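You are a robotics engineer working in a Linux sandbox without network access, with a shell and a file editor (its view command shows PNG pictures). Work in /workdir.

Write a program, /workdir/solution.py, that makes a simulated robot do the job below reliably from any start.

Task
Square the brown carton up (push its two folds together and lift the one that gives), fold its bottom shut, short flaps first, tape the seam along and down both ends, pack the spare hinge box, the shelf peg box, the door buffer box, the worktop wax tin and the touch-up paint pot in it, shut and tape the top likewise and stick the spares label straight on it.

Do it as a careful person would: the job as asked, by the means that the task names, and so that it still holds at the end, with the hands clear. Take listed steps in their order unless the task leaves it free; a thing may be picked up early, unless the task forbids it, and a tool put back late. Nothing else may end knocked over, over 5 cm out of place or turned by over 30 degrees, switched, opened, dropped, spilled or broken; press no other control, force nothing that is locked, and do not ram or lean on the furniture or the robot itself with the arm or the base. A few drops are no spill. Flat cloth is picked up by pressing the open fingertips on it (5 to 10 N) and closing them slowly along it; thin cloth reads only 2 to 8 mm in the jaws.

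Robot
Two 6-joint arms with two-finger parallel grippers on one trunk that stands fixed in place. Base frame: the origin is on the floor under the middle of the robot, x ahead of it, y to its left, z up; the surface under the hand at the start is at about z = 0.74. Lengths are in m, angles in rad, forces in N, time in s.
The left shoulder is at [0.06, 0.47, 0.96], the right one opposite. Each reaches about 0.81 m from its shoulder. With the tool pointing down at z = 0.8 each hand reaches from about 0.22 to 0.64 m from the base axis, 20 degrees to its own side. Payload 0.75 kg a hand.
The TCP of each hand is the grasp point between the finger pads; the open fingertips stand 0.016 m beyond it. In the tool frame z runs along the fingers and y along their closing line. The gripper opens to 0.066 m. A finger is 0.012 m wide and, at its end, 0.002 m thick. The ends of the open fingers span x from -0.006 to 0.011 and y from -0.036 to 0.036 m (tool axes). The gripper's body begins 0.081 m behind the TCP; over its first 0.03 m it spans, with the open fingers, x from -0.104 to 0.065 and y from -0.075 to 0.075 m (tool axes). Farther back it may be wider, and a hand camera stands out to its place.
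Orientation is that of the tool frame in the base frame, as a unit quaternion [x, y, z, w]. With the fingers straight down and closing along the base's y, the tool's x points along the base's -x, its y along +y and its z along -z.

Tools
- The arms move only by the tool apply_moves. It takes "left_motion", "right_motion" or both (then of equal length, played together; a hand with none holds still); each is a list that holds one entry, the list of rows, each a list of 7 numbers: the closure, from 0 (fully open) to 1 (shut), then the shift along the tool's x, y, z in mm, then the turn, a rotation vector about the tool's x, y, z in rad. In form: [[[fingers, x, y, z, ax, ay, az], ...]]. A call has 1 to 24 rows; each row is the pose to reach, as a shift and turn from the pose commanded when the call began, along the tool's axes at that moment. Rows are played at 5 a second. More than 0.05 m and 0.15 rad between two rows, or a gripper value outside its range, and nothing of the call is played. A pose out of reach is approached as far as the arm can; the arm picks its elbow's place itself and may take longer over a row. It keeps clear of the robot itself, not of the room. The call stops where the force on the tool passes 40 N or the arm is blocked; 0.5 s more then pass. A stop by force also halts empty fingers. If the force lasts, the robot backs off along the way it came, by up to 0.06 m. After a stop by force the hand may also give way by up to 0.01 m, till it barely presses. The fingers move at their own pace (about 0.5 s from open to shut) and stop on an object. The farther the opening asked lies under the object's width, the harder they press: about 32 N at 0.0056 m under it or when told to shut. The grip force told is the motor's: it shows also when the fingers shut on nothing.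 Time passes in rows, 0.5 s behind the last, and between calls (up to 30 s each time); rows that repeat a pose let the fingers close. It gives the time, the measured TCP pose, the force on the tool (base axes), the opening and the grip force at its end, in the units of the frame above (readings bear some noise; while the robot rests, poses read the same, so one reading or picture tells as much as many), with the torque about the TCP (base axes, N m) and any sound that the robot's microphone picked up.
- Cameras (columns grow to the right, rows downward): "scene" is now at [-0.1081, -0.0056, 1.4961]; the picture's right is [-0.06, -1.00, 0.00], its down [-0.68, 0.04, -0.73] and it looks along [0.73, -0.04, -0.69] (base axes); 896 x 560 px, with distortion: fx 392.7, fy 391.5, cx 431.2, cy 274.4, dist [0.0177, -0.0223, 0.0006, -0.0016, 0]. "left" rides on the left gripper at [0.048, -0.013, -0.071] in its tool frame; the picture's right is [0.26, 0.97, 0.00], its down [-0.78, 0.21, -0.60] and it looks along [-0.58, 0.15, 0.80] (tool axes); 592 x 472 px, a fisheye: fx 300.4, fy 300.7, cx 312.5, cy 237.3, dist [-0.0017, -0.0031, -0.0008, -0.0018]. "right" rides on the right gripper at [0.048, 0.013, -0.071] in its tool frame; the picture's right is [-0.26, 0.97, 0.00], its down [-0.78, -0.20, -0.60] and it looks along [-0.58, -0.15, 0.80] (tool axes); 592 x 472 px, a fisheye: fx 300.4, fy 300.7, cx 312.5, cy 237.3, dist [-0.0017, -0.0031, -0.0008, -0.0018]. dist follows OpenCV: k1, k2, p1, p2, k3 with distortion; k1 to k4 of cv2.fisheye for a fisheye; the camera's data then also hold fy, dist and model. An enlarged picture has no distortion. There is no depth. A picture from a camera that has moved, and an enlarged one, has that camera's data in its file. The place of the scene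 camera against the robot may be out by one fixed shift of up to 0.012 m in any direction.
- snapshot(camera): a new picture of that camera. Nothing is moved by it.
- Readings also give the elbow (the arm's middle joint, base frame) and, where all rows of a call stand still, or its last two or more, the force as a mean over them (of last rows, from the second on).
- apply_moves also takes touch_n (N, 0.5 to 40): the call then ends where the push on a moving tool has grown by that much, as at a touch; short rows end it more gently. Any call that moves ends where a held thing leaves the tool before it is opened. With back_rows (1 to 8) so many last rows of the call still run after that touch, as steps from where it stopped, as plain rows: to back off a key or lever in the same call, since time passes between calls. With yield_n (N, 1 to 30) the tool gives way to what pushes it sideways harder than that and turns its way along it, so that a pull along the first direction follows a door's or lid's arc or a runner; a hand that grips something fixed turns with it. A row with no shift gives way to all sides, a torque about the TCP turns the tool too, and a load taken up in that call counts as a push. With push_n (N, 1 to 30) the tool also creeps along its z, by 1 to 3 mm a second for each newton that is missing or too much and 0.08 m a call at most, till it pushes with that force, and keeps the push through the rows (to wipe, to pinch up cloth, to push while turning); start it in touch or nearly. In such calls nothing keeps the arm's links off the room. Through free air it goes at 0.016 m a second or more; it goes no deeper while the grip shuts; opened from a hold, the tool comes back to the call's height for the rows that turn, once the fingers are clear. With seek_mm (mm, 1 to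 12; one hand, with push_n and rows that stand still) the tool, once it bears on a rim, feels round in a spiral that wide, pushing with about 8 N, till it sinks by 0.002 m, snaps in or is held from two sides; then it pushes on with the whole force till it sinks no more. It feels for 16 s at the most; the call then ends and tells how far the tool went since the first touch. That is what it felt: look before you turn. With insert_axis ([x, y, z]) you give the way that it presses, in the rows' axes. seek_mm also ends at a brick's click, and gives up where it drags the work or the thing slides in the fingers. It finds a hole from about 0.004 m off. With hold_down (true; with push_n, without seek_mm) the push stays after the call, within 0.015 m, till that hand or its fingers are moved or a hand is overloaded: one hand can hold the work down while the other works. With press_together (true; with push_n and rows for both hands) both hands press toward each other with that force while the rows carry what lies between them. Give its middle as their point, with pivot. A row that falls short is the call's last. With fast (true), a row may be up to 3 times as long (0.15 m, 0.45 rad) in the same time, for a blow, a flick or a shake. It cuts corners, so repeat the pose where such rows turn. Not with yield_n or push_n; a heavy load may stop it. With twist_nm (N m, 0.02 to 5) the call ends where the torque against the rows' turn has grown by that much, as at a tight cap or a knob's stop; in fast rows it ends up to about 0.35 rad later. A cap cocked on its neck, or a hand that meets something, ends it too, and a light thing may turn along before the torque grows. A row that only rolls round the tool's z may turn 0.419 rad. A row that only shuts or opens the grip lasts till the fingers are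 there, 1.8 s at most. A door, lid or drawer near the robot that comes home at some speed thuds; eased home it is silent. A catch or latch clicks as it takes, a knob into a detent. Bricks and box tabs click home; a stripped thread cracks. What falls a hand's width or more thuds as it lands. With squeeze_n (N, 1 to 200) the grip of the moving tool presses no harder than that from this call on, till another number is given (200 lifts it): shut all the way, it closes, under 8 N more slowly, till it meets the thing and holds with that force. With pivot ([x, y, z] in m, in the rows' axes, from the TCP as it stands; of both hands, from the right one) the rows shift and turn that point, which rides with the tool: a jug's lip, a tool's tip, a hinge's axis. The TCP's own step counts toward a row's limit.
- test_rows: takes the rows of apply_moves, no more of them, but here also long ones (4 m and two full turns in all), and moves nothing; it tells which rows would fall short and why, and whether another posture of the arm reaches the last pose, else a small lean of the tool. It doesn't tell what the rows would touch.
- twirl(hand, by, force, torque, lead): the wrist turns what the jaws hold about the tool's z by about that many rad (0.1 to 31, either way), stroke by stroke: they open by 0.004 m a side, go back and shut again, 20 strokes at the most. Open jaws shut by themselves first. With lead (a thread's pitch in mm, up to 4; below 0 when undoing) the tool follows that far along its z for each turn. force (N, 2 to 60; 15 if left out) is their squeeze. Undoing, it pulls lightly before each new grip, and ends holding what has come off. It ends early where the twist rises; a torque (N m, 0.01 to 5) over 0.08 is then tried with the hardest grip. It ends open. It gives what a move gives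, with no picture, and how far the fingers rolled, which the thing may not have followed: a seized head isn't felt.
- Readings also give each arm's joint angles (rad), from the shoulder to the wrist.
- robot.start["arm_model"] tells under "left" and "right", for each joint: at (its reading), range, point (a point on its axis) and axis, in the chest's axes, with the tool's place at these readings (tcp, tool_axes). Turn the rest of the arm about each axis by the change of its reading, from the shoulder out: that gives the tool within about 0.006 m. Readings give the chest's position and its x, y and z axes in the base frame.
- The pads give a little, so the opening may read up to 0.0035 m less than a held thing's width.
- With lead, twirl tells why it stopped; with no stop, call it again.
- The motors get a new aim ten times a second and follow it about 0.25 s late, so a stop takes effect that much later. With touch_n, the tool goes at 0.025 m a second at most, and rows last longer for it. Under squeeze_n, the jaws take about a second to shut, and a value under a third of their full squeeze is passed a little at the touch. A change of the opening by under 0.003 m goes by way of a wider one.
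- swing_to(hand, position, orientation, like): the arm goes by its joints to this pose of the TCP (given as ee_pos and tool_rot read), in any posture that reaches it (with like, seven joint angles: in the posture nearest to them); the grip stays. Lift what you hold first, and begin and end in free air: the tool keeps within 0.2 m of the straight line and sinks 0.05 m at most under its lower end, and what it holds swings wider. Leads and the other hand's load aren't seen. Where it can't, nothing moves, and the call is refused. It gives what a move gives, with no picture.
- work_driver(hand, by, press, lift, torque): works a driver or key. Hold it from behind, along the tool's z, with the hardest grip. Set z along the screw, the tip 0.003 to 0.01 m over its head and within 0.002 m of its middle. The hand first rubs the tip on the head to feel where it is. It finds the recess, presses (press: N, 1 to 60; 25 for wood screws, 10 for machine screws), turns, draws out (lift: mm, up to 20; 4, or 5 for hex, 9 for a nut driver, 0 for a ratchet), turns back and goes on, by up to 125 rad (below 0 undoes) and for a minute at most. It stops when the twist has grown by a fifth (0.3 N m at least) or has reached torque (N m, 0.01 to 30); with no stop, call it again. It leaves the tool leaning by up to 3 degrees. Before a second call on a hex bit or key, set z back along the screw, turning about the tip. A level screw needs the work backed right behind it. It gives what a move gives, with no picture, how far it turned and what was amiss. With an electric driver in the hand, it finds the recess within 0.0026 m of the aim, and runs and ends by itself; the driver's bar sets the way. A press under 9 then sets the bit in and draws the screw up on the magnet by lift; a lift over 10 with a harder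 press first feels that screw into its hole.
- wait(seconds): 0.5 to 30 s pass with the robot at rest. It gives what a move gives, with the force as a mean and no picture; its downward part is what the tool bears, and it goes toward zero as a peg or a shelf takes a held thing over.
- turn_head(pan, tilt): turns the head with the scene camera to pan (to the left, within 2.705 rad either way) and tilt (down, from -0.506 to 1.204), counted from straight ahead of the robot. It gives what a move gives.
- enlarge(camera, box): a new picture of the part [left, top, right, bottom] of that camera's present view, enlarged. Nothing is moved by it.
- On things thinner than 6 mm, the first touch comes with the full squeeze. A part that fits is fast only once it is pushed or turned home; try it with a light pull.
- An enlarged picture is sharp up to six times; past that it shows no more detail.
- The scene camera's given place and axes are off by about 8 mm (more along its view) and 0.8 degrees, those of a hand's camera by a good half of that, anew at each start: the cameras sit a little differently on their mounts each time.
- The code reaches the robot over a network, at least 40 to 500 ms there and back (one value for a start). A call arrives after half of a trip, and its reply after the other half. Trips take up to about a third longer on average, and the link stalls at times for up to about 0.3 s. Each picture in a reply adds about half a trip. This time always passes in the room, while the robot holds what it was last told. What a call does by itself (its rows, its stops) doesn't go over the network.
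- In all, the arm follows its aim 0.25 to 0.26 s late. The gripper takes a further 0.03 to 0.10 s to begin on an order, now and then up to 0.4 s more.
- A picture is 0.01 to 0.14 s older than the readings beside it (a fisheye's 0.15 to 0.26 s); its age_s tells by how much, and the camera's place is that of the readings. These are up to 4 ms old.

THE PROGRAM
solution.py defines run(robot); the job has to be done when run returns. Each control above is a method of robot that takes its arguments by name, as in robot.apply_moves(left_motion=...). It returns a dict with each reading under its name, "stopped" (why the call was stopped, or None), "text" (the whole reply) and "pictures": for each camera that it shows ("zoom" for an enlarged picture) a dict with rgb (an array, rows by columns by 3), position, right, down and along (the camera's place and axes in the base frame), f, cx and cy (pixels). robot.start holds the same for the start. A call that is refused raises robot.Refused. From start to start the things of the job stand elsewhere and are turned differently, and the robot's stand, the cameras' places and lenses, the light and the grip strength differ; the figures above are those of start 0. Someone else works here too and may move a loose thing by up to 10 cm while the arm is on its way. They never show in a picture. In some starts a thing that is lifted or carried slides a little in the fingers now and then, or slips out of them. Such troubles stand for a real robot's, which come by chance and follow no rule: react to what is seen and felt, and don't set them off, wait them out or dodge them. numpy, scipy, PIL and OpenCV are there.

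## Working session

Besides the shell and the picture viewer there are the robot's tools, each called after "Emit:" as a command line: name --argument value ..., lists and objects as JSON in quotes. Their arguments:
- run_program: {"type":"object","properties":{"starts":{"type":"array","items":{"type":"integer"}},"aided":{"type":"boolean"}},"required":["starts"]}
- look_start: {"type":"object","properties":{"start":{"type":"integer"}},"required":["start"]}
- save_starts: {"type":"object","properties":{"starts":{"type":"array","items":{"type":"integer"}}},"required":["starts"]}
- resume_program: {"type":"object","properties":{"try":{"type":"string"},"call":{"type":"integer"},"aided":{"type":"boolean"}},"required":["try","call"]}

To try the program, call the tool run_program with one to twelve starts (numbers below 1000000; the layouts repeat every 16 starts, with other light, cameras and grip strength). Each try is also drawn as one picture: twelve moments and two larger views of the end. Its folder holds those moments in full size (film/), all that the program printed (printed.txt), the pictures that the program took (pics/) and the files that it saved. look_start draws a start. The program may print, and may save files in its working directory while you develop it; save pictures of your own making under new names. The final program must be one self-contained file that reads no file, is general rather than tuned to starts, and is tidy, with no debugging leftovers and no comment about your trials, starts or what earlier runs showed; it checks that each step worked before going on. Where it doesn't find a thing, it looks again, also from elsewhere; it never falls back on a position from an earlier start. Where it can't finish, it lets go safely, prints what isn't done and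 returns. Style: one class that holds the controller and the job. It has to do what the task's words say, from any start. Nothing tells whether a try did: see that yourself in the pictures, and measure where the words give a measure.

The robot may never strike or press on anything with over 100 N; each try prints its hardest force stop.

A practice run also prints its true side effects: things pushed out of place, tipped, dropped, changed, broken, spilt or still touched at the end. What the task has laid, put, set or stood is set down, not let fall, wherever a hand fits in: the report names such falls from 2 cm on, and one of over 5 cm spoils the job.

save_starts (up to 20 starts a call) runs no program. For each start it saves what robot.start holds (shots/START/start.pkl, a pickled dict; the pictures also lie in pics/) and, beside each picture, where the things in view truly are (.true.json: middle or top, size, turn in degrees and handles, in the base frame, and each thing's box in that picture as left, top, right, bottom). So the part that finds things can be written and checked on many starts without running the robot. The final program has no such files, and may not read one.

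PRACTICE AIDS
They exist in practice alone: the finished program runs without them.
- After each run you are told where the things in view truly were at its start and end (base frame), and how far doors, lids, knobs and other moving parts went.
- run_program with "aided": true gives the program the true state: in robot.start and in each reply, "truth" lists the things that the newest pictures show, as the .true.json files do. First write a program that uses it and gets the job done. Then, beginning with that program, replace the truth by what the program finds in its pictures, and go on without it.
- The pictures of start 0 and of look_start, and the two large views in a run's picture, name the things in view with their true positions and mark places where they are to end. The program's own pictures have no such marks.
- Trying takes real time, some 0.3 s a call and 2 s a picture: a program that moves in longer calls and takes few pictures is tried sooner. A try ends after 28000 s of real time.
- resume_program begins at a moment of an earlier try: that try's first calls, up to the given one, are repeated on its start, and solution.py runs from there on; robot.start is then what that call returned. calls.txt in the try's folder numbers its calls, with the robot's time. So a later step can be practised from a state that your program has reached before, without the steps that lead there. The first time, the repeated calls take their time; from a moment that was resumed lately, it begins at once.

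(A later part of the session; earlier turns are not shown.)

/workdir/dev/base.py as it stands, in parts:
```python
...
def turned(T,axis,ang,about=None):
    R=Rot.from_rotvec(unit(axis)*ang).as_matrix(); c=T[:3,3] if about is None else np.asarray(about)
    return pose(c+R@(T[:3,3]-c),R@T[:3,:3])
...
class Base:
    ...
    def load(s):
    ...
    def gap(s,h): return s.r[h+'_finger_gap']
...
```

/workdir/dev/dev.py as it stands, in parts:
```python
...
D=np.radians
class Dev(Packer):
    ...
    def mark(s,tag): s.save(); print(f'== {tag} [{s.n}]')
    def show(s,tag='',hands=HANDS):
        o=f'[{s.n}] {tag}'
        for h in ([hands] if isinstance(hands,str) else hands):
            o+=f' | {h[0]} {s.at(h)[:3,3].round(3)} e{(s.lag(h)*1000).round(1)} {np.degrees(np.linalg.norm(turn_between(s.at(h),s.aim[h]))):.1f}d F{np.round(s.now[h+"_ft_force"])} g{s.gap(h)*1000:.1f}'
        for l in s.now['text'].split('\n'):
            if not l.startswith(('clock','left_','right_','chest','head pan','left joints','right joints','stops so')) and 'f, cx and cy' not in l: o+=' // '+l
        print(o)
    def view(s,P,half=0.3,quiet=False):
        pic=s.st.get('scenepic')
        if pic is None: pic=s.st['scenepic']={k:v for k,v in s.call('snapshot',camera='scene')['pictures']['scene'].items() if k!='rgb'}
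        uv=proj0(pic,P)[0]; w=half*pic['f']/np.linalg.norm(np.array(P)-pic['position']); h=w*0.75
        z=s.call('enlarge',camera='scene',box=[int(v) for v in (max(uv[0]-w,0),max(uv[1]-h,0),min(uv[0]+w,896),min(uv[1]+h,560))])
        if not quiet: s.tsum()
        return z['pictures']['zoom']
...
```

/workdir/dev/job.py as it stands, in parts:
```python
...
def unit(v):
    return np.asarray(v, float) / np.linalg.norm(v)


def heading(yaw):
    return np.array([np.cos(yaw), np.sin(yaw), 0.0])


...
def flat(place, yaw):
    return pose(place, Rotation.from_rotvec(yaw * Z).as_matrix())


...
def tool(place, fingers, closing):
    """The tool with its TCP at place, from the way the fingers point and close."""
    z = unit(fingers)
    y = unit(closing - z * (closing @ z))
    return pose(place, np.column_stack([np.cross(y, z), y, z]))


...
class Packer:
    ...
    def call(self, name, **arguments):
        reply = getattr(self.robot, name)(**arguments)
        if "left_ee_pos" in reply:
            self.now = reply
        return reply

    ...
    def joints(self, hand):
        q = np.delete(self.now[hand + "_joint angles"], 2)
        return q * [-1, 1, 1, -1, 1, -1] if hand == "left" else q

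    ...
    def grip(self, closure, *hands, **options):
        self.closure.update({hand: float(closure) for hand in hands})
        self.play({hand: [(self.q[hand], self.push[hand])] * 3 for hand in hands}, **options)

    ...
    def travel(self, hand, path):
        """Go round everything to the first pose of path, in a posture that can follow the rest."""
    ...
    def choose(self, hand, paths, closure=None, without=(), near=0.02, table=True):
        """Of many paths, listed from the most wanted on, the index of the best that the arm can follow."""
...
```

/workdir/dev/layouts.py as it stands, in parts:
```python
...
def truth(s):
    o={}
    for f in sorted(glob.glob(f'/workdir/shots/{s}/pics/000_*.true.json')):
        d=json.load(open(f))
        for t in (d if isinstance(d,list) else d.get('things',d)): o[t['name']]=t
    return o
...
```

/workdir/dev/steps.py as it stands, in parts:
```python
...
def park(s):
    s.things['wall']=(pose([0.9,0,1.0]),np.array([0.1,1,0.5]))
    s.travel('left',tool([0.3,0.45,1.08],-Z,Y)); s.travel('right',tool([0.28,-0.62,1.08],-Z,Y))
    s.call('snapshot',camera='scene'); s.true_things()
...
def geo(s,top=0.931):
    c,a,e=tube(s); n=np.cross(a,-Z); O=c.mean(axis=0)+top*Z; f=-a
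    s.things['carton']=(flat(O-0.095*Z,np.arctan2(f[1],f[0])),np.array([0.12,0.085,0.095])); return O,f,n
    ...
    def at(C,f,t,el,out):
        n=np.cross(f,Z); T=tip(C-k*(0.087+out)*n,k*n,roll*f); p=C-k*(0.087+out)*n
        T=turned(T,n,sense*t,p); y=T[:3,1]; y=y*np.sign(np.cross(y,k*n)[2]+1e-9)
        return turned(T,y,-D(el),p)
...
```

View /workdir/tmp/m.png

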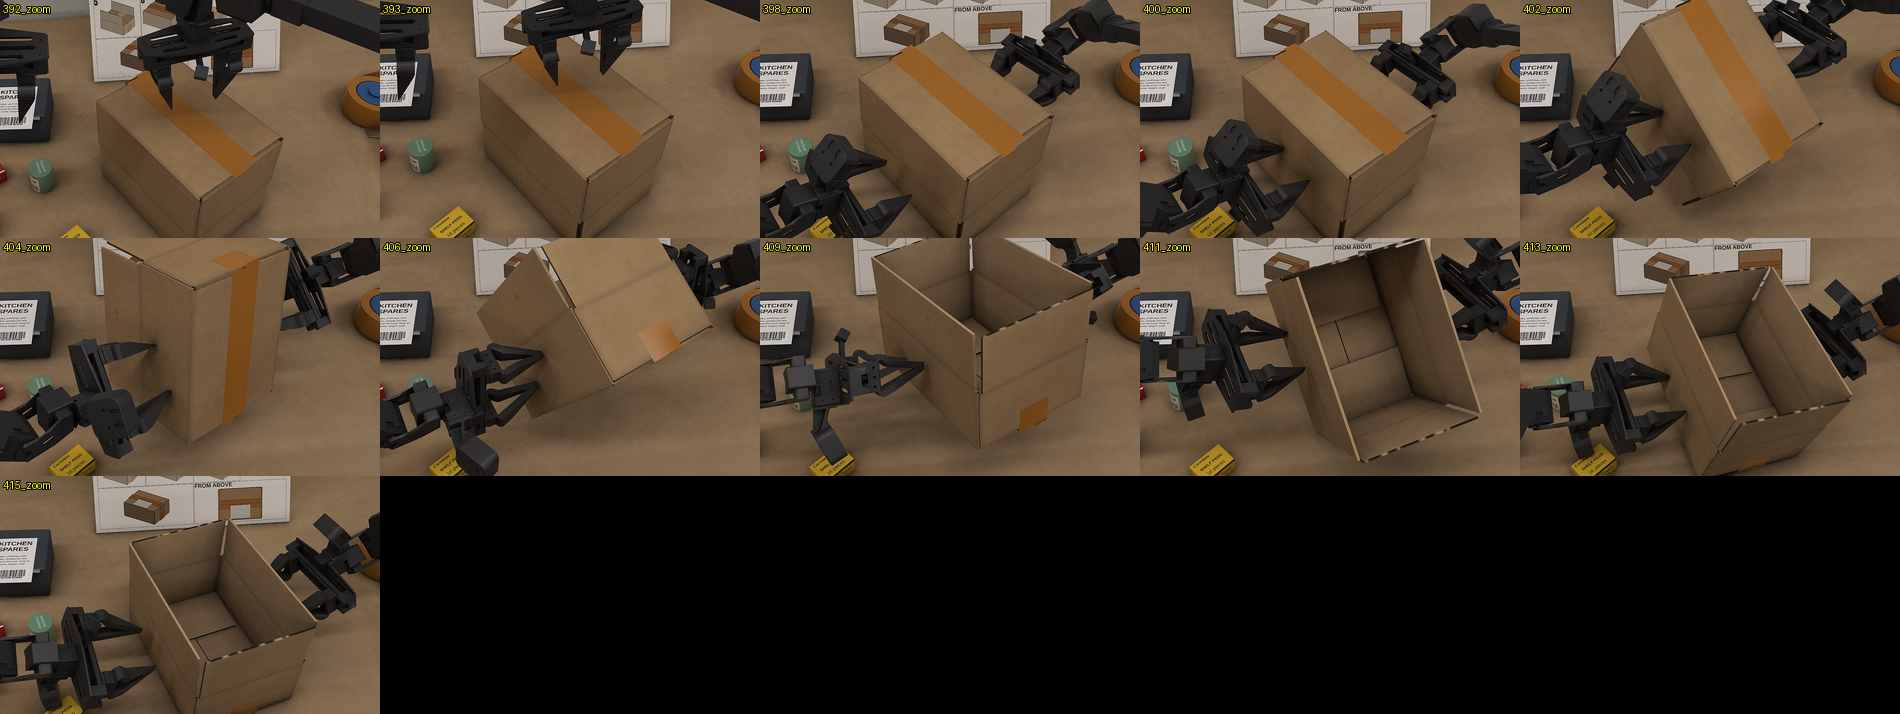

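```bash
cd /workdir; cat > solution.py <<'EOF'
import sys; sys.path.insert(0,'/workdir/dev')
from steps import *
def lab(s,tag,V,half=0.12):
    s.view(V,half,True); s.show(tag,'left'); print('   ',{k:v for k,v in s.truth.get('spares label',{}).items() if k in('centre','yaw','tilt','size')})
def run(robot):
    s=Dev(robot,('061',324)); s.view([0.42,-0.16,0.88],0.25); O,f,n=geo(s)
    s.travel('right',tool([0.3,-0.45,1.1],-Z,Y))
    Lc=np.array([0.609,0.121,0.815]); d=heading(D(-4)); E=Lc-0.057*d
    s.things['label feeder']=(flat([0.635,0.119,0.777],D(-94)),np.array([0.06,0.059,0.0375]))
    def G(p,d,el,sg): return tip(p,d*np.cos(D(el))-Z*np.sin(D(el)),sg*Z)
    c=[[G(E-0.03*d+0.015*Z,d,el,sg),G(E+0.015*d,d,el,sg),G(E-0.06*d+0.04*Z,d,el,sg)] for el in (15,20,25,30) for sg in (1,-1)]
    i=s.choose('left',c,0.55,('label feeder',),near=0.01); P=c[i]; print('#',i); sg=(1,-1)[i%2]
    s.grip(0.55,'left'); s.travel('left',P); lab(s,'before',Lc); s.go('left',P[1],step=0.006); lab(s,'in',Lc)
    s.grip(1,'left'); lab(s,'grip',Lc); s.mark('grip')
    for k in range(3):
        s.by('left',-0.035*d+0.012*Z,step=0.006); lab(s,'pull',Lc-0.03*k*d)
    s.by('left',0.15*Z,step=0.015); lab(s,'up',s.aim['left'][:3,3]+0.04*d); s.call('snapshot',camera='left'); s.mark('up')
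EOF
python3 dev/dry.py 13 r
```

```text
dry ok 342 0.3 s
# 2
```

Emit:
resume_program --try "061_start13" --call 324 --aided true

```text
start 13: the program ran to its end; ended at 719 s after 18 calls; force stops 0; side effects: spares label is still touched; picture: runs/065_start13/film.png
truly, at the start (base frame, m): brown carton middle [0.487, -0.142, 0.742], turned -112.0 degrees; spare hinge box middle [0.392, 0.192, 0.757], turned 100.0 degrees; brown carton inside top [0.445, -0.126, 0.828], turned -112.0 degrees; shelf peg box middle [0.338, 0.027, 0.753], turned -52.0 degrees; door buffer box middle [0.494, 0.179, 0.755], turned -62.0 degrees; worktop wax tin middle [0.37, 0.286, 0.753], turned -118.0 degrees; touch-up paint pot middle [0.48, 0.069, 0.765], turned -167.0 degrees; spares label middle [0.609, 0.121, 0.815], turned -94.0 degrees; brown carton left bottom flap middle [0.416, -0.076, 0.749], turned to 0.0 degrees (shut 90.0, open 0.0); brown carton front bottom flap middle [0.399, -0.107, 0.742], turned to 0.0 degrees (shut 90.0, open 0.0); brown carton back bottom flap middle [0.337, -0.265, 0.752], turned to 0.0 degrees (shut 90.0, open 0.0); brown carton left wall middle [0.499, -0.109, 0.749], turned to 2.0 degrees (shut 90.0, open 0.0); label feeder middle [0.635, 0.119, 0.777], turned -94.0 degrees; brown carton back wall middle [0.424, -0.3, 0.752], turned to 178.0 degrees (shut 90.0, open 0.0); brown carton left top flap middle [0.583, -0.143, 0.749], turned to 0.0 degrees (shut 90.0, open 0.0); brown carton front top flap middle [0.574, -0.177, 0.742], turned to 0.0 degrees (shut 90.0, open 0.0)
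truly, at the end (base frame, m): brown carton middle [0.388, -0.092, 0.876], turned -149.0 degrees; spare hinge box middle [0.392, 0.192, 0.757], turned 100.0 degrees; brown carton inside top [0.432, -0.167, 0.921], turned -149.0 degrees; shelf peg box middle [0.338, 0.027, 0.753], turned -52.0 degrees; door buffer box middle [0.494, 0.179, 0.755], turned -62.0 degrees; worktop wax tin middle [0.37, 0.286, 0.753], turned -118.0 degrees; touch-up paint pot middle [0.479, 0.074, 0.765], turned -164.0 degrees; spares label middle [0.499, 0.134, 0.984], turned -92.0 degrees; brown carton front bottom flap middle [0.41, -0.13, 0.927], turned to 90.3 degrees (shut 90.0, open 0.0); brown carton left bottom flap middle [0.503, -0.126, 0.923], turned to 90.0 degrees (shut 90.0, open 0.0); label feeder middle [0.635, 0.119, 0.777], turned -94.0 degrees; brown carton right bottom flap middle [0.366, -0.204, 0.923], turned to 90.0 degrees (shut 90.0, open 0.0); brown carton front top flap middle [0.388, -0.094, 0.783], turned to 1.8 degrees (shut 90.0, open 0.0); brown carton right wall middle [0.33, -0.228, 0.876], turned to 92.1 degrees (shut 90.0, open 0.0); brown carton back bottom flap middle [0.46, -0.201, 0.927], turned to 90.1 degrees (shut 90.0, open 0.0); brown carton left top flap middle [0.54, -0.103, 0.787], turned to -0.7 degrees (shut 90.0, open 0.0)
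truly, parts that move: brown carton left bottom flap turns from 90 (shut) to 0 (open) degrees: 0 at the start, 0 to 90 on the way, 90 at the end; brown carton front bottom flap turns from 90 (shut) to 0 (open) degrees: 0 at the start, 0 to 90.3 on the way, 90.3 at the end; brown carton back bottom flap turns from 90 (shut) to 0 (open) degrees: 0 at the start, 0 to 90.1 on the way, 90.1 at the end; brown carton left wall turns from 90 (shut) to 0 (open) degrees: 2 at the start, 2 to 92.1 on the way, 92.1 at the end; brown carton back wall turns from 90 (shut) to 0 (open) degrees: 178 at the start, 87.9 to 178 on the way, 87.9 at the end; brown carton left top flap turns from 90 (shut) to 0 (open) degrees: 0 at the start, -0.7 to 0 on the way, -0.7 at the end; brown carton front top flap turns from 90 (shut) to 0 (open) degrees: 0 at the start, 0 to 1.8 on the way, 1.8 at the end; brown carton right bottom flap turns from 90 (shut) to 0 (open) degrees: 90 at the start, 90 to 90 on the way, 90 at the end
   T[325] wall 92.1 | bot L90.0 R90.0 F90.3 B90.1 | top F1.8 | ([0.388, -0.092, 0.876], -149.0, 90)
# 2
[329] before | l [0.506 0.133 0.838] e[-1.2  5.3  2.4] 0.8d F[ 0. -1.  1.] g29.6
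    {'centre': [0.609, 0.121, 0.815], 'size': [0.076, 0.114, 0.0], 'yaw': -94.0, 'tilt': 0}
[331] in | l [0.551 0.126 0.823] e[-1.2  0.7  2.9] 0.3d F[-2.  1.  1.] g29.6
    {'centre': [0.609, 0.121, 0.815], 'size': [0.076, 0.114, 0.0], 'yaw': -94.0, 'tilt': 0}
[333] grip | l [0.551 0.125 0.824] e[-0.7 -0.1  3.5] 0.3d F[-4.  2.  4.] g0.3
    {'centre': [0.61, 0.121, 0.821], 'size': [0.076, 0.114, 0.0], 'yaw': -94.0, 'tilt': 2}
== grip [333]
[335] pull | l [0.515 0.129 0.832] e[-2.2  1.9 -0.8] 0.3d F[ 1. -2. -1.] g0.3
    {'centre': [0.573, 0.124, 0.825], 'size': [0.076, 0.114, 0.0], 'yaw': -95.0, 'tilt': 10}
[337] pull | l [0.48  0.133 0.844] e[-2.1  2.7 -0.7] 0.2d F[ 1. -1. -2.] g0.3
    {'centre': [0.538, 0.128, 0.831], 'size': [0.076, 0.114, 0.0], 'yaw': -95.0, 'tilt': 18}
[339] pull | l [0.446 0.133 0.857] e[-1.8  1.1  0.4] 0.3d F[ 2. -2. -1.] g0.3
    {'centre': [0.497, 0.128, 0.829], 'size': [0.076, 0.114, 0.0], 'yaw': -93.0, 'tilt': 34}
[341] up | l [0.446 0.132 1.006] e[-1.8 -0.4 -0.1] 0.1d F[ 0. -0. -1.] g0.3
    {'centre': [0.5, 0.134, 0.985], 'size': [0.076, 0.114, 0.0], 'yaw': -92.0, 'tilt': 32}
== up [342]
```

```bash
cd /workdir; python3 dev/mont.py last -8 4 440
```

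```text
/workdir/runs/065_start13 8 (1760, 700)
```

View /workdir/tmp/m.png

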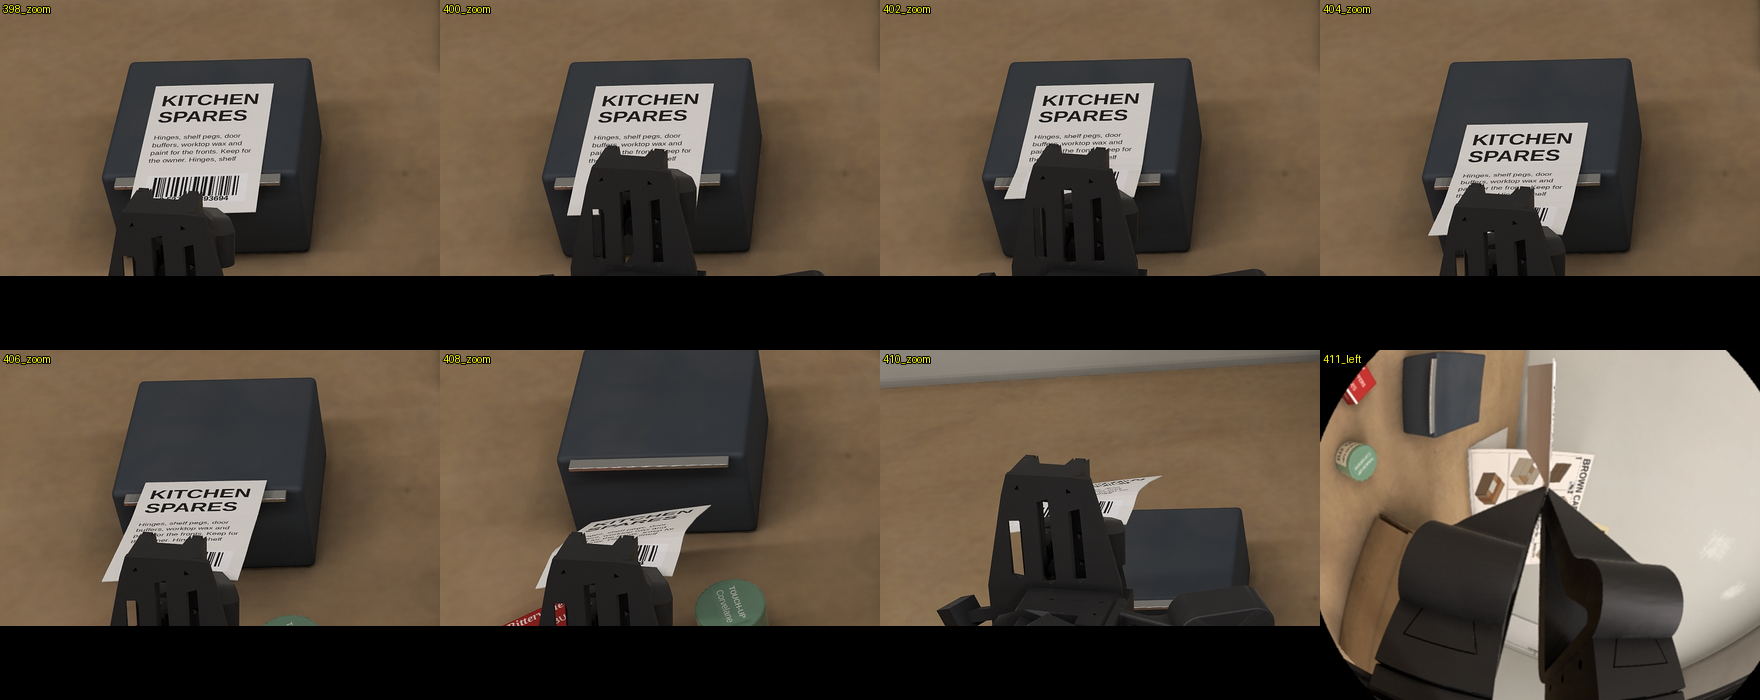

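```bash
cd /workdir; cat > solution.py <<'EOF'
import sys; sys.path.insert(0,'/workdir/dev')
from steps import *
def lab(s,tag,V,half=0.13):
    s.view(V,half,True); s.show(tag); print('   ',{k:v for k,v in s.truth.get('spares label',{}).items() if k in('centre','yaw','tilt')})
def run(robot):
    s=Dev(robot,('065',342)); O,f,n=geo(s,0.929); d=n; sg=np.sign(s.aim['left'][2,1]); E=O-0.072*n+0.03*f
    def G(p,el): return tip(p,d*np.cos(D(el))-Z*np.sin(D(el)),sg*Z)
    s.load['left']=(0,np.array([[0,0,0.05,0.04],[0,0,0.09,0.04]]))
    P=[G(E+0.024*d+0.12*Z,30),G(E+0.024*d+0.07*Z,30),G(E+0.018*d+0.045*Z,28),G(E+0.015*d+0.025*Z,25),G(E+0.015*d+0.01*Z,22)]
    s.travel('left',P); del s.load['left']; V=E+0.05*d
    for T in P[1:]:
        s.go('left',T,step=0.006); lab(s,'lay',V)
    z=unit(-Z-0.6*d); R=lambda x,h: tip(E+x*d+h*Z,z,f)
    s.grip(0.4,'right'); s.travel('right',[R(0.09,0.05),R(0.09,0)]); s.go('right',R(0.09,0.012)); s.go('right',R(0.09,0),step=0.004,push=-6*Z); lab(s,'press',V); s.mark('pressed')
    s.grip(0.8,'left'); lab(s,'open',V); s.by('left',-0.04*d+0.004*Z,step=0.006); lab(s,'out',V); s.by('left',-0.04*d+0.05*Z)
    s.go('right',R(0.01,0),step=0.008,push=-6*Z); lab(s,'wipe',V); s.by('right',0.1*Z); lab(s,'done',V)
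EOF
python3 dev/dry.py 13 r
```

```text
Traceback (most recent call last):
  File "/workdir/dev/dry.py", line 37, in <module>
    with contextlib.redirect_stdout(o): runpy.run_path('/workdir/solution.py')['run'](m)
  File "/workdir/solution.py", line 10, in run
    s.travel('left',P); del s.load['left']; V=E+0.05*d
  File "/workdir/dev/job.py", line 378, in travel
    raise Trouble(f"the {hand} hand cannot reach {path[0][:3, 3].round(2)}")
job.Trouble: the left hand cannot reach [ 0.43 -0.09  1.06]
```

Emit:
resume_program --try "065_start13" --call 342 --aided true

```text
start 13: the program crashed; ended at 719 s after 0 calls; force stops 0; side effects: spares label is still touched; picture: runs/066_start13/film.png
truly, at the start (base frame, m): brown carton middle [0.487, -0.142, 0.742], turned -112.0 degrees; spare hinge box middle [0.392, 0.192, 0.757], turned 100.0 degrees; brown carton inside top [0.445, -0.126, 0.828], turned -112.0 degrees; shelf peg box middle [0.338, 0.027, 0.753], turned -52.0 degrees; door buffer box middle [0.494, 0.179, 0.755], turned -62.0 degrees; worktop wax tin middle [0.37, 0.286, 0.753], turned -118.0 degrees; touch-up paint pot middle [0.48, 0.069, 0.765], turned -167.0 degrees; spares label middle [0.609, 0.121, 0.815], turned -94.0 degrees; brown carton left bottom flap middle [0.416, -0.076, 0.749], turned to 0.0 degrees (shut 90.0, open 0.0); brown carton front bottom flap middle [0.399, -0.107, 0.742], turned to 0.0 degrees (shut 90.0, open 0.0); brown carton back bottom flap middle [0.337, -0.265, 0.752], turned to 0.0 degrees (shut 90.0, open 0.0); brown carton left wall middle [0.499, -0.109, 0.749], turned to 2.0 degrees (shut 90.0, open 0.0); label feeder middle [0.635, 0.119, 0.777], turned -94.0 degrees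; brown carton back wall middle [0.424, -0.3, 0.752], turned to 178.0 degrees (shut 90.0, open 0.0); brown carton left top flap middle [0.583, -0.143, 0.749], turned to 0.0 degrees (shut 90.0, open 0.0); brown carton front top flap middle [0.574, -0.177, 0.742], turned to 0.0 degrees (shut 90.0, open 0.0)
truly, at the end (base frame, m): brown carton middle [0.388, -0.092, 0.876], turned -149.0 degrees; spare hinge box middle [0.392, 0.192, 0.757], turned 100.0 degrees; brown carton inside top [0.432, -0.167, 0.921], turned -149.0 degrees; shelf peg box middle [0.338, 0.027, 0.753], turned -52.0 degrees; door buffer box middle [0.494, 0.179, 0.755], turned -62.0 degrees; worktop wax tin middle [0.37, 0.286, 0.753], turned -118.0 degrees; touch-up paint pot middle [0.479, 0.074, 0.765], turned -164.0 degrees; spares label middle [0.499, 0.134, 0.984], turned -92.0 degrees; brown carton front bottom flap middle [0.41, -0.13, 0.927], turned to 90.3 degrees (shut 90.0, open 0.0); brown carton left bottom flap middle [0.503, -0.126, 0.923], turned to 90.0 degrees (shut 90.0, open 0.0); label feeder middle [0.635, 0.119, 0.777], turned -94.0 degrees; brown carton right bottom flap middle [0.366, -0.204, 0.923], turned to 90.0 degrees (shut 90.0, open 0.0); brown carton front top flap middle [0.388, -0.094, 0.783], turned to 1.8 degrees (shut 90.0, open 0.0); brown carton right wall middle [0.33, -0.228, 0.876], turned to 92.1 degrees (shut 90.0, open 0.0); brown carton back bottom flap middle [0.46, -0.201, 0.927], turned to 90.1 degrees (shut 90.0, open 0.0); brown carton left top flap middle [0.54, -0.103, 0.787], turned to -0.7 degrees (shut 90.0, open 0.0)
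truly, parts that move: brown carton left bottom flap turns from 90 (shut) to 0 (open) degrees: 0 at the start, 0 to 90 on the way, 90 at the end; brown carton front bottom flap turns from 90 (shut) to 0 (open) degrees: 0 at the start, 0 to 90.3 on the way, 90.3 at the end; brown carton back bottom flap turns from 90 (shut) to 0 (open) degrees: 0 at the start, 0 to 90.1 on the way, 90.1 at the end; brown carton left wall turns from 90 (shut) to 0 (open) degrees: 2 at the start, 2 to 92.1 on the way, 92.1 at the end; brown carton back wall turns from 90 (shut) to 0 (open) degrees: 178 at the start, 87.9 to 178 on the way, 87.9 at the end; brown carton left top flap turns from 90 (shut) to 0 (open) degrees: 0 at the start, -0.7 to 0 on the way, -0.7 at the end; brown carton front top flap turns from 90 (shut) to 0 (open) degrees: 0 at the start, 0 to 1.8 on the way, 1.8 at the end; brown carton right bottom flap turns from 90 (shut) to 0 (open) degrees: 90 at the start, 90 to 90 on the way, 90 at the end
Traceback (most recent call last):
  File "solution.py", line 10, in run
    s.travel('left',P); del s.load['left']; V=E+0.05*d
    ~~~~~~~~^^^^^^^^^^
  File "/workdir/dev/job.py", line 378, in travel
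    raise Trouble(f"the {hand} hand cannot reach {path[0][:3, 3].round(2)}")
job.Trouble: the left hand cannot reach [ 0.43 -0.09  1.06]
```

```bash
cd /workdir; python3 dev/mont.py last -9 5 380
```

```text
/workdir/runs/066_start13 1 (380, 302)
```

View /workdir/tmp/m.png

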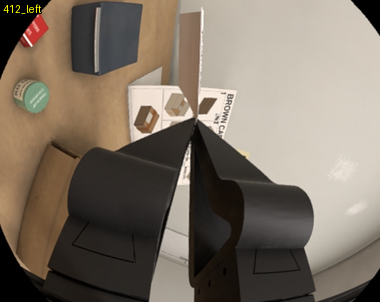

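```bash
cd /workdir; sed -i 's/d=n; sg=np.sign(s.aim\[.left.\]\[2,1\]); E=O-0.072\*n+0.03\*f/d=heading(D(-30)); f=np.cross(Z,d); sg=np.sign(s.aim["left"][2,1]); E=O-0.065*d/' solution.py;  python3 dev/dry.py 13 r
```

```text
dry ok 365 0.2 s
```

Emit:
resume_program --try "065_start13" --call 342 --aided true

```text
start 13: the program ran to its end; ended at 748 s after 24 calls; force stops 0; side effects: none; picture: runs/067_start13/film.png
truly, at the start (base frame, m): brown carton middle [0.487, -0.142, 0.742], turned -112.0 degrees; spare hinge box middle [0.392, 0.192, 0.757], turned 100.0 degrees; brown carton inside top [0.445, -0.126, 0.828], turned -112.0 degrees; shelf peg box middle [0.338, 0.027, 0.753], turned -52.0 degrees; door buffer box middle [0.494, 0.179, 0.755], turned -62.0 degrees; worktop wax tin middle [0.37, 0.286, 0.753], turned -118.0 degrees; touch-up paint pot middle [0.48, 0.069, 0.765], turned -167.0 degrees; spares label middle [0.609, 0.121, 0.815], turned -94.0 degrees; brown carton left bottom flap middle [0.416, -0.076, 0.749], turned to 0.0 degrees (shut 90.0, open 0.0); brown carton front bottom flap middle [0.399, -0.107, 0.742], turned to 0.0 degrees (shut 90.0, open 0.0); brown carton back bottom flap middle [0.337, -0.265, 0.752], turned to 0.0 degrees (shut 90.0, open 0.0); brown carton left wall middle [0.499, -0.109, 0.749], turned to 2.0 degrees (shut 90.0, open 0.0); label feeder middle [0.635, 0.119, 0.777], turned -94.0 degrees; brown carton back wall middle [0.424, -0.3, 0.752], turned to 178.0 degrees (shut 90.0, open 0.0); brown carton left top flap middle [0.583, -0.143, 0.749], turned to 0.0 degrees (shut 90.0, open 0.0); brown carton front top flap middle [0.574, -0.177, 0.742], turned to 0.0 degrees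 (shut 90.0, open 0.0)
truly, at the end (base frame, m): brown carton middle [0.325, -0.058, 0.876], turned -149.0 degrees; spare hinge box middle [0.392, 0.192, 0.757], turned 100.0 degrees; brown carton inside top [0.369, -0.132, 0.921], turned -149.0 degrees; shelf peg box middle [0.338, 0.027, 0.753], turned -52.0 degrees; door buffer box middle [0.494, 0.179, 0.755], turned -62.0 degrees; worktop wax tin middle [0.37, 0.286, 0.753], turned -118.0 degrees; touch-up paint pot middle [0.479, 0.074, 0.765], turned -164.0 degrees; spares label middle [0.366, -0.12, 0.929], turned -119.0 degrees; brown carton front bottom flap middle [0.347, -0.095, 0.927], turned to 90.2 degrees (shut 90.0, open 0.0); brown carton right bottom flap middle [0.304, -0.17, 0.923], turned to 90.0 degrees (shut 90.0, open 0.0); brown carton back bottom flap middle [0.397, -0.166, 0.927], turned to 90.1 degrees (shut 90.0, open 0.0); brown carton left bottom flap middle [0.44, -0.092, 0.923], turned to 90.0 degrees (shut 90.0, open 0.0); brown carton right wall middle [0.268, -0.193, 0.876], turned to 92.1 degrees (shut 90.0, open 0.0); brown carton back wall middle [0.419, -0.204, 0.876], turned to 87.9 degrees (shut 90.0, open 0.0); brown carton left wall middle [0.477, -0.068, 0.876], turned to 92.1 degrees (shut 90.0, open 0.0); brown carton front top flap middle [0.325, -0.058, 0.783], turned to 0.6 degrees (shut 90.0, open 0.0)
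truly, parts that move: brown carton left bottom flap turns from 90 (shut) to 0 (open) degrees: 0 at the start, 0 to 90 on the way, 90 at the end; brown carton front bottom flap turns from 90 (shut) to 0 (open) degrees: 0 at the start, 0 to 90.3 on the way, 90.2 at the end; brown carton back bottom flap turns from 90 (shut) to 0 (open) degrees: 0 at the start, 0 to 90.1 on the way, 90.1 at the end; brown carton left wall turns from 90 (shut) to 0 (open) degrees: 2 at the start, 2 to 92.1 on the way, 92.1 at the end; brown carton back wall turns from 90 (shut) to 0 (open) degrees: 178 at the start, 87.9 to 178 on the way, 87.9 at the end; brown carton left top flap turns from 90 (shut) to 0 (open) degrees: 0 at the start, -0.7 to 0 on the way, -0.7 at the end; brown carton front top flap turns from 90 (shut) to 0 (open) degrees: 0 at the start, 0 to 1.8 on the way, 0.6 at the end; brown carton right bottom flap turns from 90 (shut) to 0 (open) degrees: 90 at the start, 90 to 90 on the way, 90 at the end
[346] lay | l [ 0.382 -0.138  1.005] e[-4.9 -2.6 -1.6] 0.4d F[ 0. -2.  1.] g0.0 | r [ 0.297 -0.45   1.098] e[-3.4  0.  -1.7] 0.5d F[ 0. -0. -0.] g66.1
    {'centre': [0.431, -0.15, 0.974], 'yaw': -114.0, 'tilt': 41}
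[348] lay | l [ 0.376 -0.134  0.974] e[-5.1 -1.6 -7.3] 0.7d F[ 2. -5.  0.] g0.0 | r [ 0.297 -0.45   1.098] e[-3.4  0.  -1.7] 0.5d F[ 1. -0.  0.] g66.1
    {'centre': [0.431, -0.15, 0.955], 'yaw': -117.0, 'tilt': 28}
[350] lay | l [ 0.373 -0.133  0.96 ] e[-5.4 -1.8 -0.7] 0.5d F[ 0. -0.  1.] g0.0 | r [ 0.296 -0.45   1.098] e[-3.5  0.  -1.7] 0.5d F[1. 0. 0.] g66.1
    {'centre': [0.429, -0.153, 0.948], 'yaw': -118.0, 'tilt': 20}
[352] lay | l [ 0.374 -0.133  0.944] e[-4.5 -2.  -0.5] 0.4d F[0. 0. 2.] g0.0 | r [ 0.296 -0.45   1.098] e[-3.5 -0.1 -1.6] 0.5d F[-0.  0.  1.] g66.1
    {'centre': [0.43, -0.155, 0.94], 'yaw': -119.0, 'tilt': 11}
[357] press | l [ 0.374 -0.133  0.942] e[-4.8 -1.9 -2.7] 0.5d F[0. 2. 1.] g0.0 | r [ 0.462 -0.18   0.947] e[-1.  -0.6  4.4] 0.6d F[ 3. -1. 14.] g39.1
    {'centre': [0.43, -0.155, 0.939], 'yaw': -119.0, 'tilt': 11}
== pressed [357]
[359] open | l [ 0.373 -0.132  0.941] e[-5.3 -1.3 -4. ] 0.4d F[-0.  2.  1.] g13.1 | r [ 0.462 -0.18   0.947] e[-1.2 -0.4  4.3] 0.7d F[ 2. -1. 15.] g39.5
    {'centre': [0.429, -0.155, 0.935], 'yaw': -119.0, 'tilt': 2}
[361] out | l [ 0.339 -0.114  0.941] e[-4.2 -3.2 -7.6] 0.5d F[ 0. -3. -1.] g13.1 | r [ 0.462 -0.18   0.947] e[-1.3 -0.2  4.3] 0.8d F[-2. -2. 14.] g39.5
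    {'centre': [0.428, -0.154, 0.929], 'yaw': -119.0, 'tilt': 0}
[364] wipe | l [ 0.305 -0.092  0.991] e[-4.2 -1.1 -7.8] 0.5d F[ 1. -3. -1.] g13.1 | r [ 0.4   -0.145  0.947] e[ 6.4 -5.   4.4] 1.6d F[ 5. -1.  9.] g40.0
    {'centre': [0.368, -0.119, 0.928], 'yaw': -120.0, 'tilt': 1}
[366] done | l [ 0.305 -0.092  0.991] e[-4.3 -0.9 -7.6] 0.5d F[ 2. -3. -1.] g13.1 | r [ 0.392 -0.139  1.037] e[-1.6  0.8 -5.7] 0.7d F[-2. -1. -1.] g39.8
    {'centre': [0.366, -0.12, 0.929], 'yaw': -119.0, 'tilt': 0}
```

```bash
cd /workdir; python3 dev/mont.py last -9 5 380
```

```text
/workdir/runs/067_start13 9 (1900, 476)
```

View /workdir/tmp/m.png

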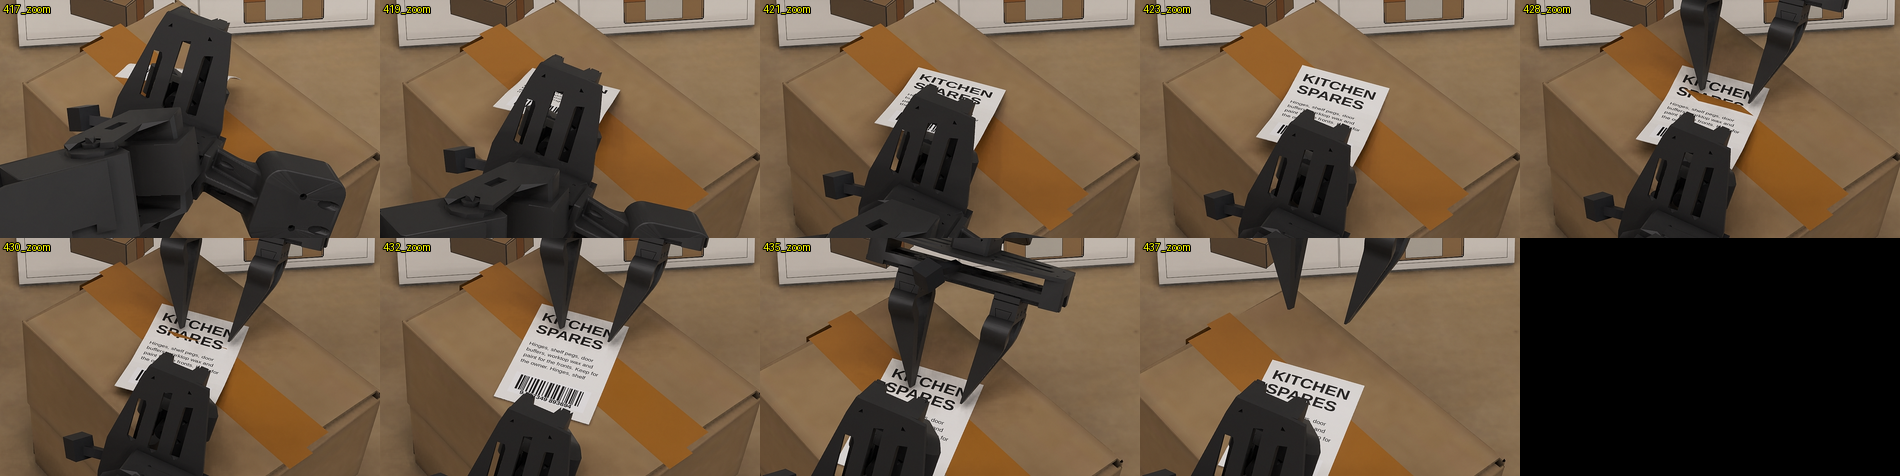

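```bash
cd /workdir; cat > solution.py <<'EOF'
import sys; sys.path.insert(0,'/workdir/dev')
from steps import *
def run(robot):
    s=Dev(robot); s.call('turn_head',pan=-0.3,tilt=0.9); park(s); log=[]
    def shot(P,half,h=None):
        p=s.view(P,half,True); log.append(dict(pic=p,truth=s.truth,hand=h,at=h and s.at(h),q=h and s.joints(h),gap=h and s.gap(h)))
    shot([0.42,-0.25,0.74],0.3); shot([0.42,0.15,0.74],0.25); shot([0.5,-0.55,0.74],0.22)
    for h,k in (('left',1),('right',-1)):
        P=[((0.33,0.25),90,0,0),((0.45,0.1),90,0,0),((0.33,0.03),80,-50,0),((0.45,0.3),70,0,0),((0.45,0.3),90,0,1.5),((0.4,-0.1),35,-75,0),((0.4,-0.1),20,-75,0),((0.4,-0.1),20,-75,3.14),((0.5,0.15),60,-90,0),((0.33,0.25),90,0,0)]
        for (x,y),el,hd,roll in P:
            if k<0: y=-y-0.15
            d=heading(D(hd*k)); T=tip([x,y,0.9],d*np.cos(D(el))-Z*np.sin(D(el)),np.cross(Z,d)); T=turned(T,T[:3,2],roll,T[:3,3])
            try: s.travel(h,T)
            except Trouble as e: print('WARN',e); continue
            shot([x,y,0.92],0.1,h)
        park(s)
    pickle.dump(log,open('log.pkl','wb'))
EOF
python3 dev/dry.py 3; python3 -c "
import json;d=json.load(open('shots/3/pics/000_scene.true.json'));print([t for t in (d if isinstance(d,list) else d['things']) if 'hinge' in t['name'] or 'gun' in t['name'] or t['name']=='brown carton']); print(open('shots/3/pics/000_scene.json').read()[:700])"; sed -n 130,168p dev/base.py
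```

```text
dry ok 59 0.8 s

[{'name': 'brown carton', 'centre': [0.446, -0.131, 0.742], 'size': [0.24, 0.101, 0.004], 'yaw': -95.0, 'tilt': 0, 'foot_top_z': [0.74, 0.743]}, {'name': 'spare hinge box', 'centre': [0.383, 0.174, 0.757], 'size': [0.078, 0.05, 0.034], 'yaw': -34.0, 'tilt': 0, 'foot_top_z': [0.74, 0.774], 'box': [255, 220, 305, 269]}]
{"position": [-0.1294, -0.0143, 1.4711], "right": [-0.1819, -0.9833, 0.0], "down": [-0.8456, 0.1564, -0.5104], "along": [0.5019, -0.0928, -0.8599], "f": 452.7, "cx": 431.2, "cy": 274.4, "fy": 451.2, "dist": [0.0177, -0.0223, 0.0006, -0.0016, 0], "model": "radial", "age_s": 0.025}
        if m=='radial':
            k1,k2,p1,p2,k3=pic['dist']; r2=x*x+y*y; f=1+k1*r2+k2*r2**2+k3*r2**3
            x,y=x*f+2*p1*x*y+p2*(r2+2*x*x),y*f+p1*(r2+2*y*y)+2*p2*x*y
    return np.stack([x*pic['f']+pic['cx'],y*fy+pic['cy']],-1)
def rays(pic,uv):
    uv=np.atleast_2d(np.asarray(uv,float)); m=pic.get('model'); fy=pic.get('fy',pic['f'])
    x=(uv[:,0]-pic['cx'])/pic['f']; y=(uv[:,1]-pic['cy'])/fy
    if m=='fisheye':
        td=np.hypot(x,y)+1e-12; th=td.copy(); k=pic['dist']
        for _ in range(8): th=td/(1+k[0]*th**2+k[1]*th**4+k[2]*th**6+k[3]*th**8)
        c=np.stack([x/td*np.sin(th),y/td*np.sin(th),np.cos(th)],-1)
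    else:
        if m=='radial':
            u=cv2.undistortPoints(np.stack([x,y],-1)[:,None],np.eye(3),np.array(pic['dist'],float))[:,0]; x,y=u[:,0],u[:,1]
        c=np.stack([x,y,np.ones_like(x)],-1)
    d=c@np.array([pic['right'],pic['down'],pic['along']]); return d/np.linalg.norm(d,axis=1,keepdims=True)
def onplane(pic,uv,z):
    d=rays(pic,uv); p=np.array(pic['position']); return p+d*((z-p[2])/d[:,2])[:,None]
def loadpic(f):
    f=f[:-4] if f.endswith('.png') else f
    p=json.load(open(f+'.json')); p={k:(np.array(v) if isinstance(v,list) else v) for k,v in p.items()}
    p['rgb']=cv2.imread(f+'.png')[...,::-1].copy(); return p
def tsum(s):
    T=s.truth or {}; g=lambda n:T.get("brown carton "+n,{}).get("now"); c=T.get("brown carton"); w=g("left wall") or g("right wall") or (g("back wall") and round(180-g("back wall"),1))
    f=lambda e:" ".join(k[0].upper()+str(g(k+" "+e+" flap")) for k in ("left","right","front","back") if g(k+" "+e+" flap") is not None)
    print("   T wall",w,"| bot",f("bottom"),"| top",f("top"),"|","" if not c else (c["centre"],c["yaw"],c["tilt"]))
def tsum0(s):
    T=s.truth or {}; o=[]
    for n,t in T.items():
        if 'moves' in t: o.append(n.replace('brown carton ','').replace(' flap','')+':%g'%t['now'])
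    c=T.get('brown carton')
    print('   truth',' '.join(o), '' if not c else (c['centre'],c['yaw'],c['tilt']), 'inside',T.get('brown carton inside',{}).get('top'))
def lookat(s,P,half=0.3,cam='scene'):
    pic=s.st.get('scenepic')
    if pic is None:
        pic={k:v for k,v in s.snap('scene').items() if k!='rgb'}; s.st['scenepic']=pic
    uv=project(pic,P)[0]; w=half*pic['f']/np.linalg.norm(np.array(P)-pic['position']); h=w*560/896
    z=s.zoom('scene',[max(uv[0]-w,0),max(uv[1]-h,0),min(uv[0]+w,896),min(uv[1]+h,560)]); tsum(s); return z
Base.look=lookat
```

Emit:
run_program --starts '[3,6]' --aided true

```text
start 3: the program ran to its end; ended at 106 s after 59 calls; force stops 0; side effects: none; picture: runs/068_start3/film.png
truly, at the start (base frame, m): brown carton middle [0.446, -0.131, 0.742], turned -95.0 degrees; spare hinge box middle [0.383, 0.174, 0.757], turned -34.0 degrees; brown carton inside top [0.402, -0.126, 0.828], turned -95.0 degrees; shelf peg box middle [0.367, 0.077, 0.753], turned 166.0 degrees; door buffer box middle [0.536, 0.276, 0.755], turned 175.0 degrees; worktop wax tin middle [0.608, 0.039, 0.753], turned 162.0 degrees; touch-up paint pot middle [0.581, 0.171, 0.765], turned 164.0 degrees; spares label middle [0.675, 0.196, 0.815], turned -68.0 degrees; brown carton left bottom flap middle [0.36, -0.087, 0.749], turned to 0.0 degrees (shut 90.0, open 0.0); brown carton front bottom flap middle [0.353, -0.122, 0.742], turned to 0.0 degrees (shut 90.0, open 0.0); brown carton left wall middle [0.45, -0.096, 0.749], turned to 2.0 degrees (shut 90.0, open 0.0); brown carton back bottom flap middle [0.337, -0.291, 0.752], turned to 0.0 degrees (shut 90.0, open 0.0); brown carton back wall middle [0.431, -0.3,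 0.752], turned to 178.0 degrees (shut 90.0, open 0.0); brown carton left top flap middle [0.539, -0.104, 0.749], turned to 0.0 degrees (shut 90.0, open 0.0); brown carton right bottom flap middle [0.338, -0.326, 0.745], turned to -0.0 degrees (shut 90.0, open 0.0); brown carton front top flap middle [0.54, -0.139, 0.742], turned to 0.0 degrees (shut 90.0, open 0.0)
truly, at the end (base frame, m): brown carton middle [0.446, -0.131, 0.742], turned -95.0 degrees; spare hinge box middle [0.383, 0.174, 0.757], turned -34.0 degrees; brown carton inside top [0.402, -0.126, 0.828], turned -95.0 degrees; shelf peg box middle [0.367, 0.077, 0.753], turned 166.0 degrees; door buffer box middle [0.536, 0.276, 0.755], turned 175.0 degrees; worktop wax tin middle [0.608, 0.039, 0.753], turned 162.0 degrees; touch-up paint pot middle [0.581, 0.171, 0.765], turned 164.0 degrees; spares label middle [0.675, 0.196, 0.815], turned -68.0 degrees
truly, parts that move: brown carton left bottom flap turns from 90 (shut) to 0 (open) degrees: 0 at the start, 0 to 0 on the way, 0 at the end; brown carton front bottom flap turns from 90 (shut) to 0 (open) degrees: 0 at the start, 0 to 0 on the way, 0 at the end; brown carton left wall turns from 90 (shut) to 0 (open) degrees: 2 at the start, 2 to 2 on the way, 2 at the end; brown carton back bottom flap turns from 90 (shut) to 0 (open) degrees: 0 at the start, 0 to 0 on the way, 0 at the end; brown carton back wall turns from 90 (shut) to 0 (open) degrees: 178 at the start, 178 to 178 on the way, 178 at the end; brown carton left top flap turns from 90 (shut) to 0 (open) degrees: 0 at the start, 0 to 0 on the way, 0 at the end; brown carton right bottom flap turns from 90 (shut) to 0 (open) degrees: -0 at the start, -0 to -0 on the way, -0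 at the end; brown carton front top flap turns from 90 (shut) to 0 (open) degrees: 0 at the start, 0 to 0 on the way, 0 at the end

start 6: the program ran to its end; ended at 102 s after 59 calls; force stops 0; side effects: none; picture: runs/068_start6/film.png
truly, at the start (base frame, m): spare hinge box middle [0.363, 0.226, 0.757], turned 123.0 degrees; brown carton inside top [0.397, -0.223, 0.828], turned -93.0 degrees; shelf peg box middle [0.307, 0.021, 0.753], turned -107.0 degrees; door buffer box middle [0.397, 0.044, 0.755], turned 78.0 degrees; worktop wax tin middle [0.448, -0.051, 0.753], turned 4.0 degrees; touch-up paint pot middle [0.54, -0.052, 0.765], turned 63.0 degrees; spares label middle [0.533, 0.126, 0.815], turned -86.0 degrees; brown carton left bottom flap middle [0.354, -0.186, 0.749], turned to 0.0 degrees (shut 90.0, open 0.0); brown carton front bottom flap middle [0.348, -0.22, 0.742], turned to 0.0 degrees (shut 90.0, open 0.0); brown carton left wall middle [0.444, -0.191, 0.749], turned to 2.0 degrees (shut 90.0, open 0.0); brown carton back bottom flap middle [0.338, -0.39, 0.752], turned to 0.0 degrees (shut 90.0, open 0.0); brown carton back wall middle [0.432, -0.395, 0.752], turned to 178.0 degrees (shut 90.0, open 0.0); brown carton left top flap middle [0.534, -0.196, 0.749], turned to 0.0 degrees (shut 90.0, open 0.0); brown carton front top flap middle [0.535, -0.231, 0.742], turned to 0.0 degrees (shut 90.0, open 0.0); brown carton back top flap middle [0.526, -0.401, 0.752], turned to 0.0 degrees (shut 90.0, open 0.0); label feeder middle [0.559, 0.128, 0.777], turned -86.0 degrees
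truly, at the end (base frame, m): spare hinge box middle [0.363, 0.226, 0.757], turned 123.0 degrees; brown carton inside top [0.397, -0.223, 0.828], turned -93.0 degrees; shelf peg box middle [0.307, 0.021, 0.753], turned -107.0 degrees; door buffer box middle [0.397, 0.044, 0.755], turned 78.0 degrees; worktop wax tin middle [0.448, -0.051, 0.753], turned 4.0 degrees; touch-up paint pot middle [0.54, -0.052, 0.765], turned 63.0 degrees; spares label middle [0.533, 0.126, 0.815], turned -86.0 degrees; brown carton right bottom flap middle [0.34, -0.425, 0.745], turned to -0.0 degrees (shut 90.0, open 0.0); brown carton back bottom flap middle [0.338, -0.39, 0.752], turned to 0.0 degrees (shut 90.0, open 0.0); blue tape gun middle [0.528, -0.613, 0.769], turned -7.0 degrees; brown carton back wall middle [0.432, -0.395, 0.752], turned to 178.0 degrees (shut 90.0, open 0.0)
truly, parts that move: brown carton left bottom flap turns from 90 (shut) to 0 (open) degrees: 0 at the start, 0 to 0 on the way, 0 at the end; brown carton front bottom flap turns from 90 (shut) to 0 (open) degrees: 0 at the start, 0 to 0 on the way, 0 at the end; brown carton left wall turns from 90 (shut) to 0 (open) degrees: 2 at the start, 2 to 2 on the way, 2 at the end; brown carton back bottom flap turns from 90 (shut) to 0 (open) degrees: 0 at the start, 0 to 0 on the way, 0 at the end; brown carton back wall turns from 90 (shut) to 0 (open) degrees: 178 at the start, 178 to 178 on the way, 178 at the end; brown carton left top flap turns from 90 (shut) to 0 (open) degrees: 0 at the start, 0 to 0 on the way, 0 at the end; brown carton front top flap turns from 90 (shut) to 0 (open) degrees: 0 at the start, 0 to 0 on the way, 0 at the end; brown carton back top flap turns from 90 (shut) to 0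 (open) degrees: 0 at the start, 0 to 0 on the way, 0 at the end
```

```bash
cd /workdir; python3 dev/mont.py last zoom 6 320; ls runs/069*/pics | head -12; cat runs/069*/pics/00[4-5]*zoom.json
```

```text
/workdir/runs/068_start3 23 (1920, 804)ls: cannot access 'runs/069*/pics': No such file or directory
cat: 'runs/069*/pics/00[4-5]*zoom.json': No such file or directory
```

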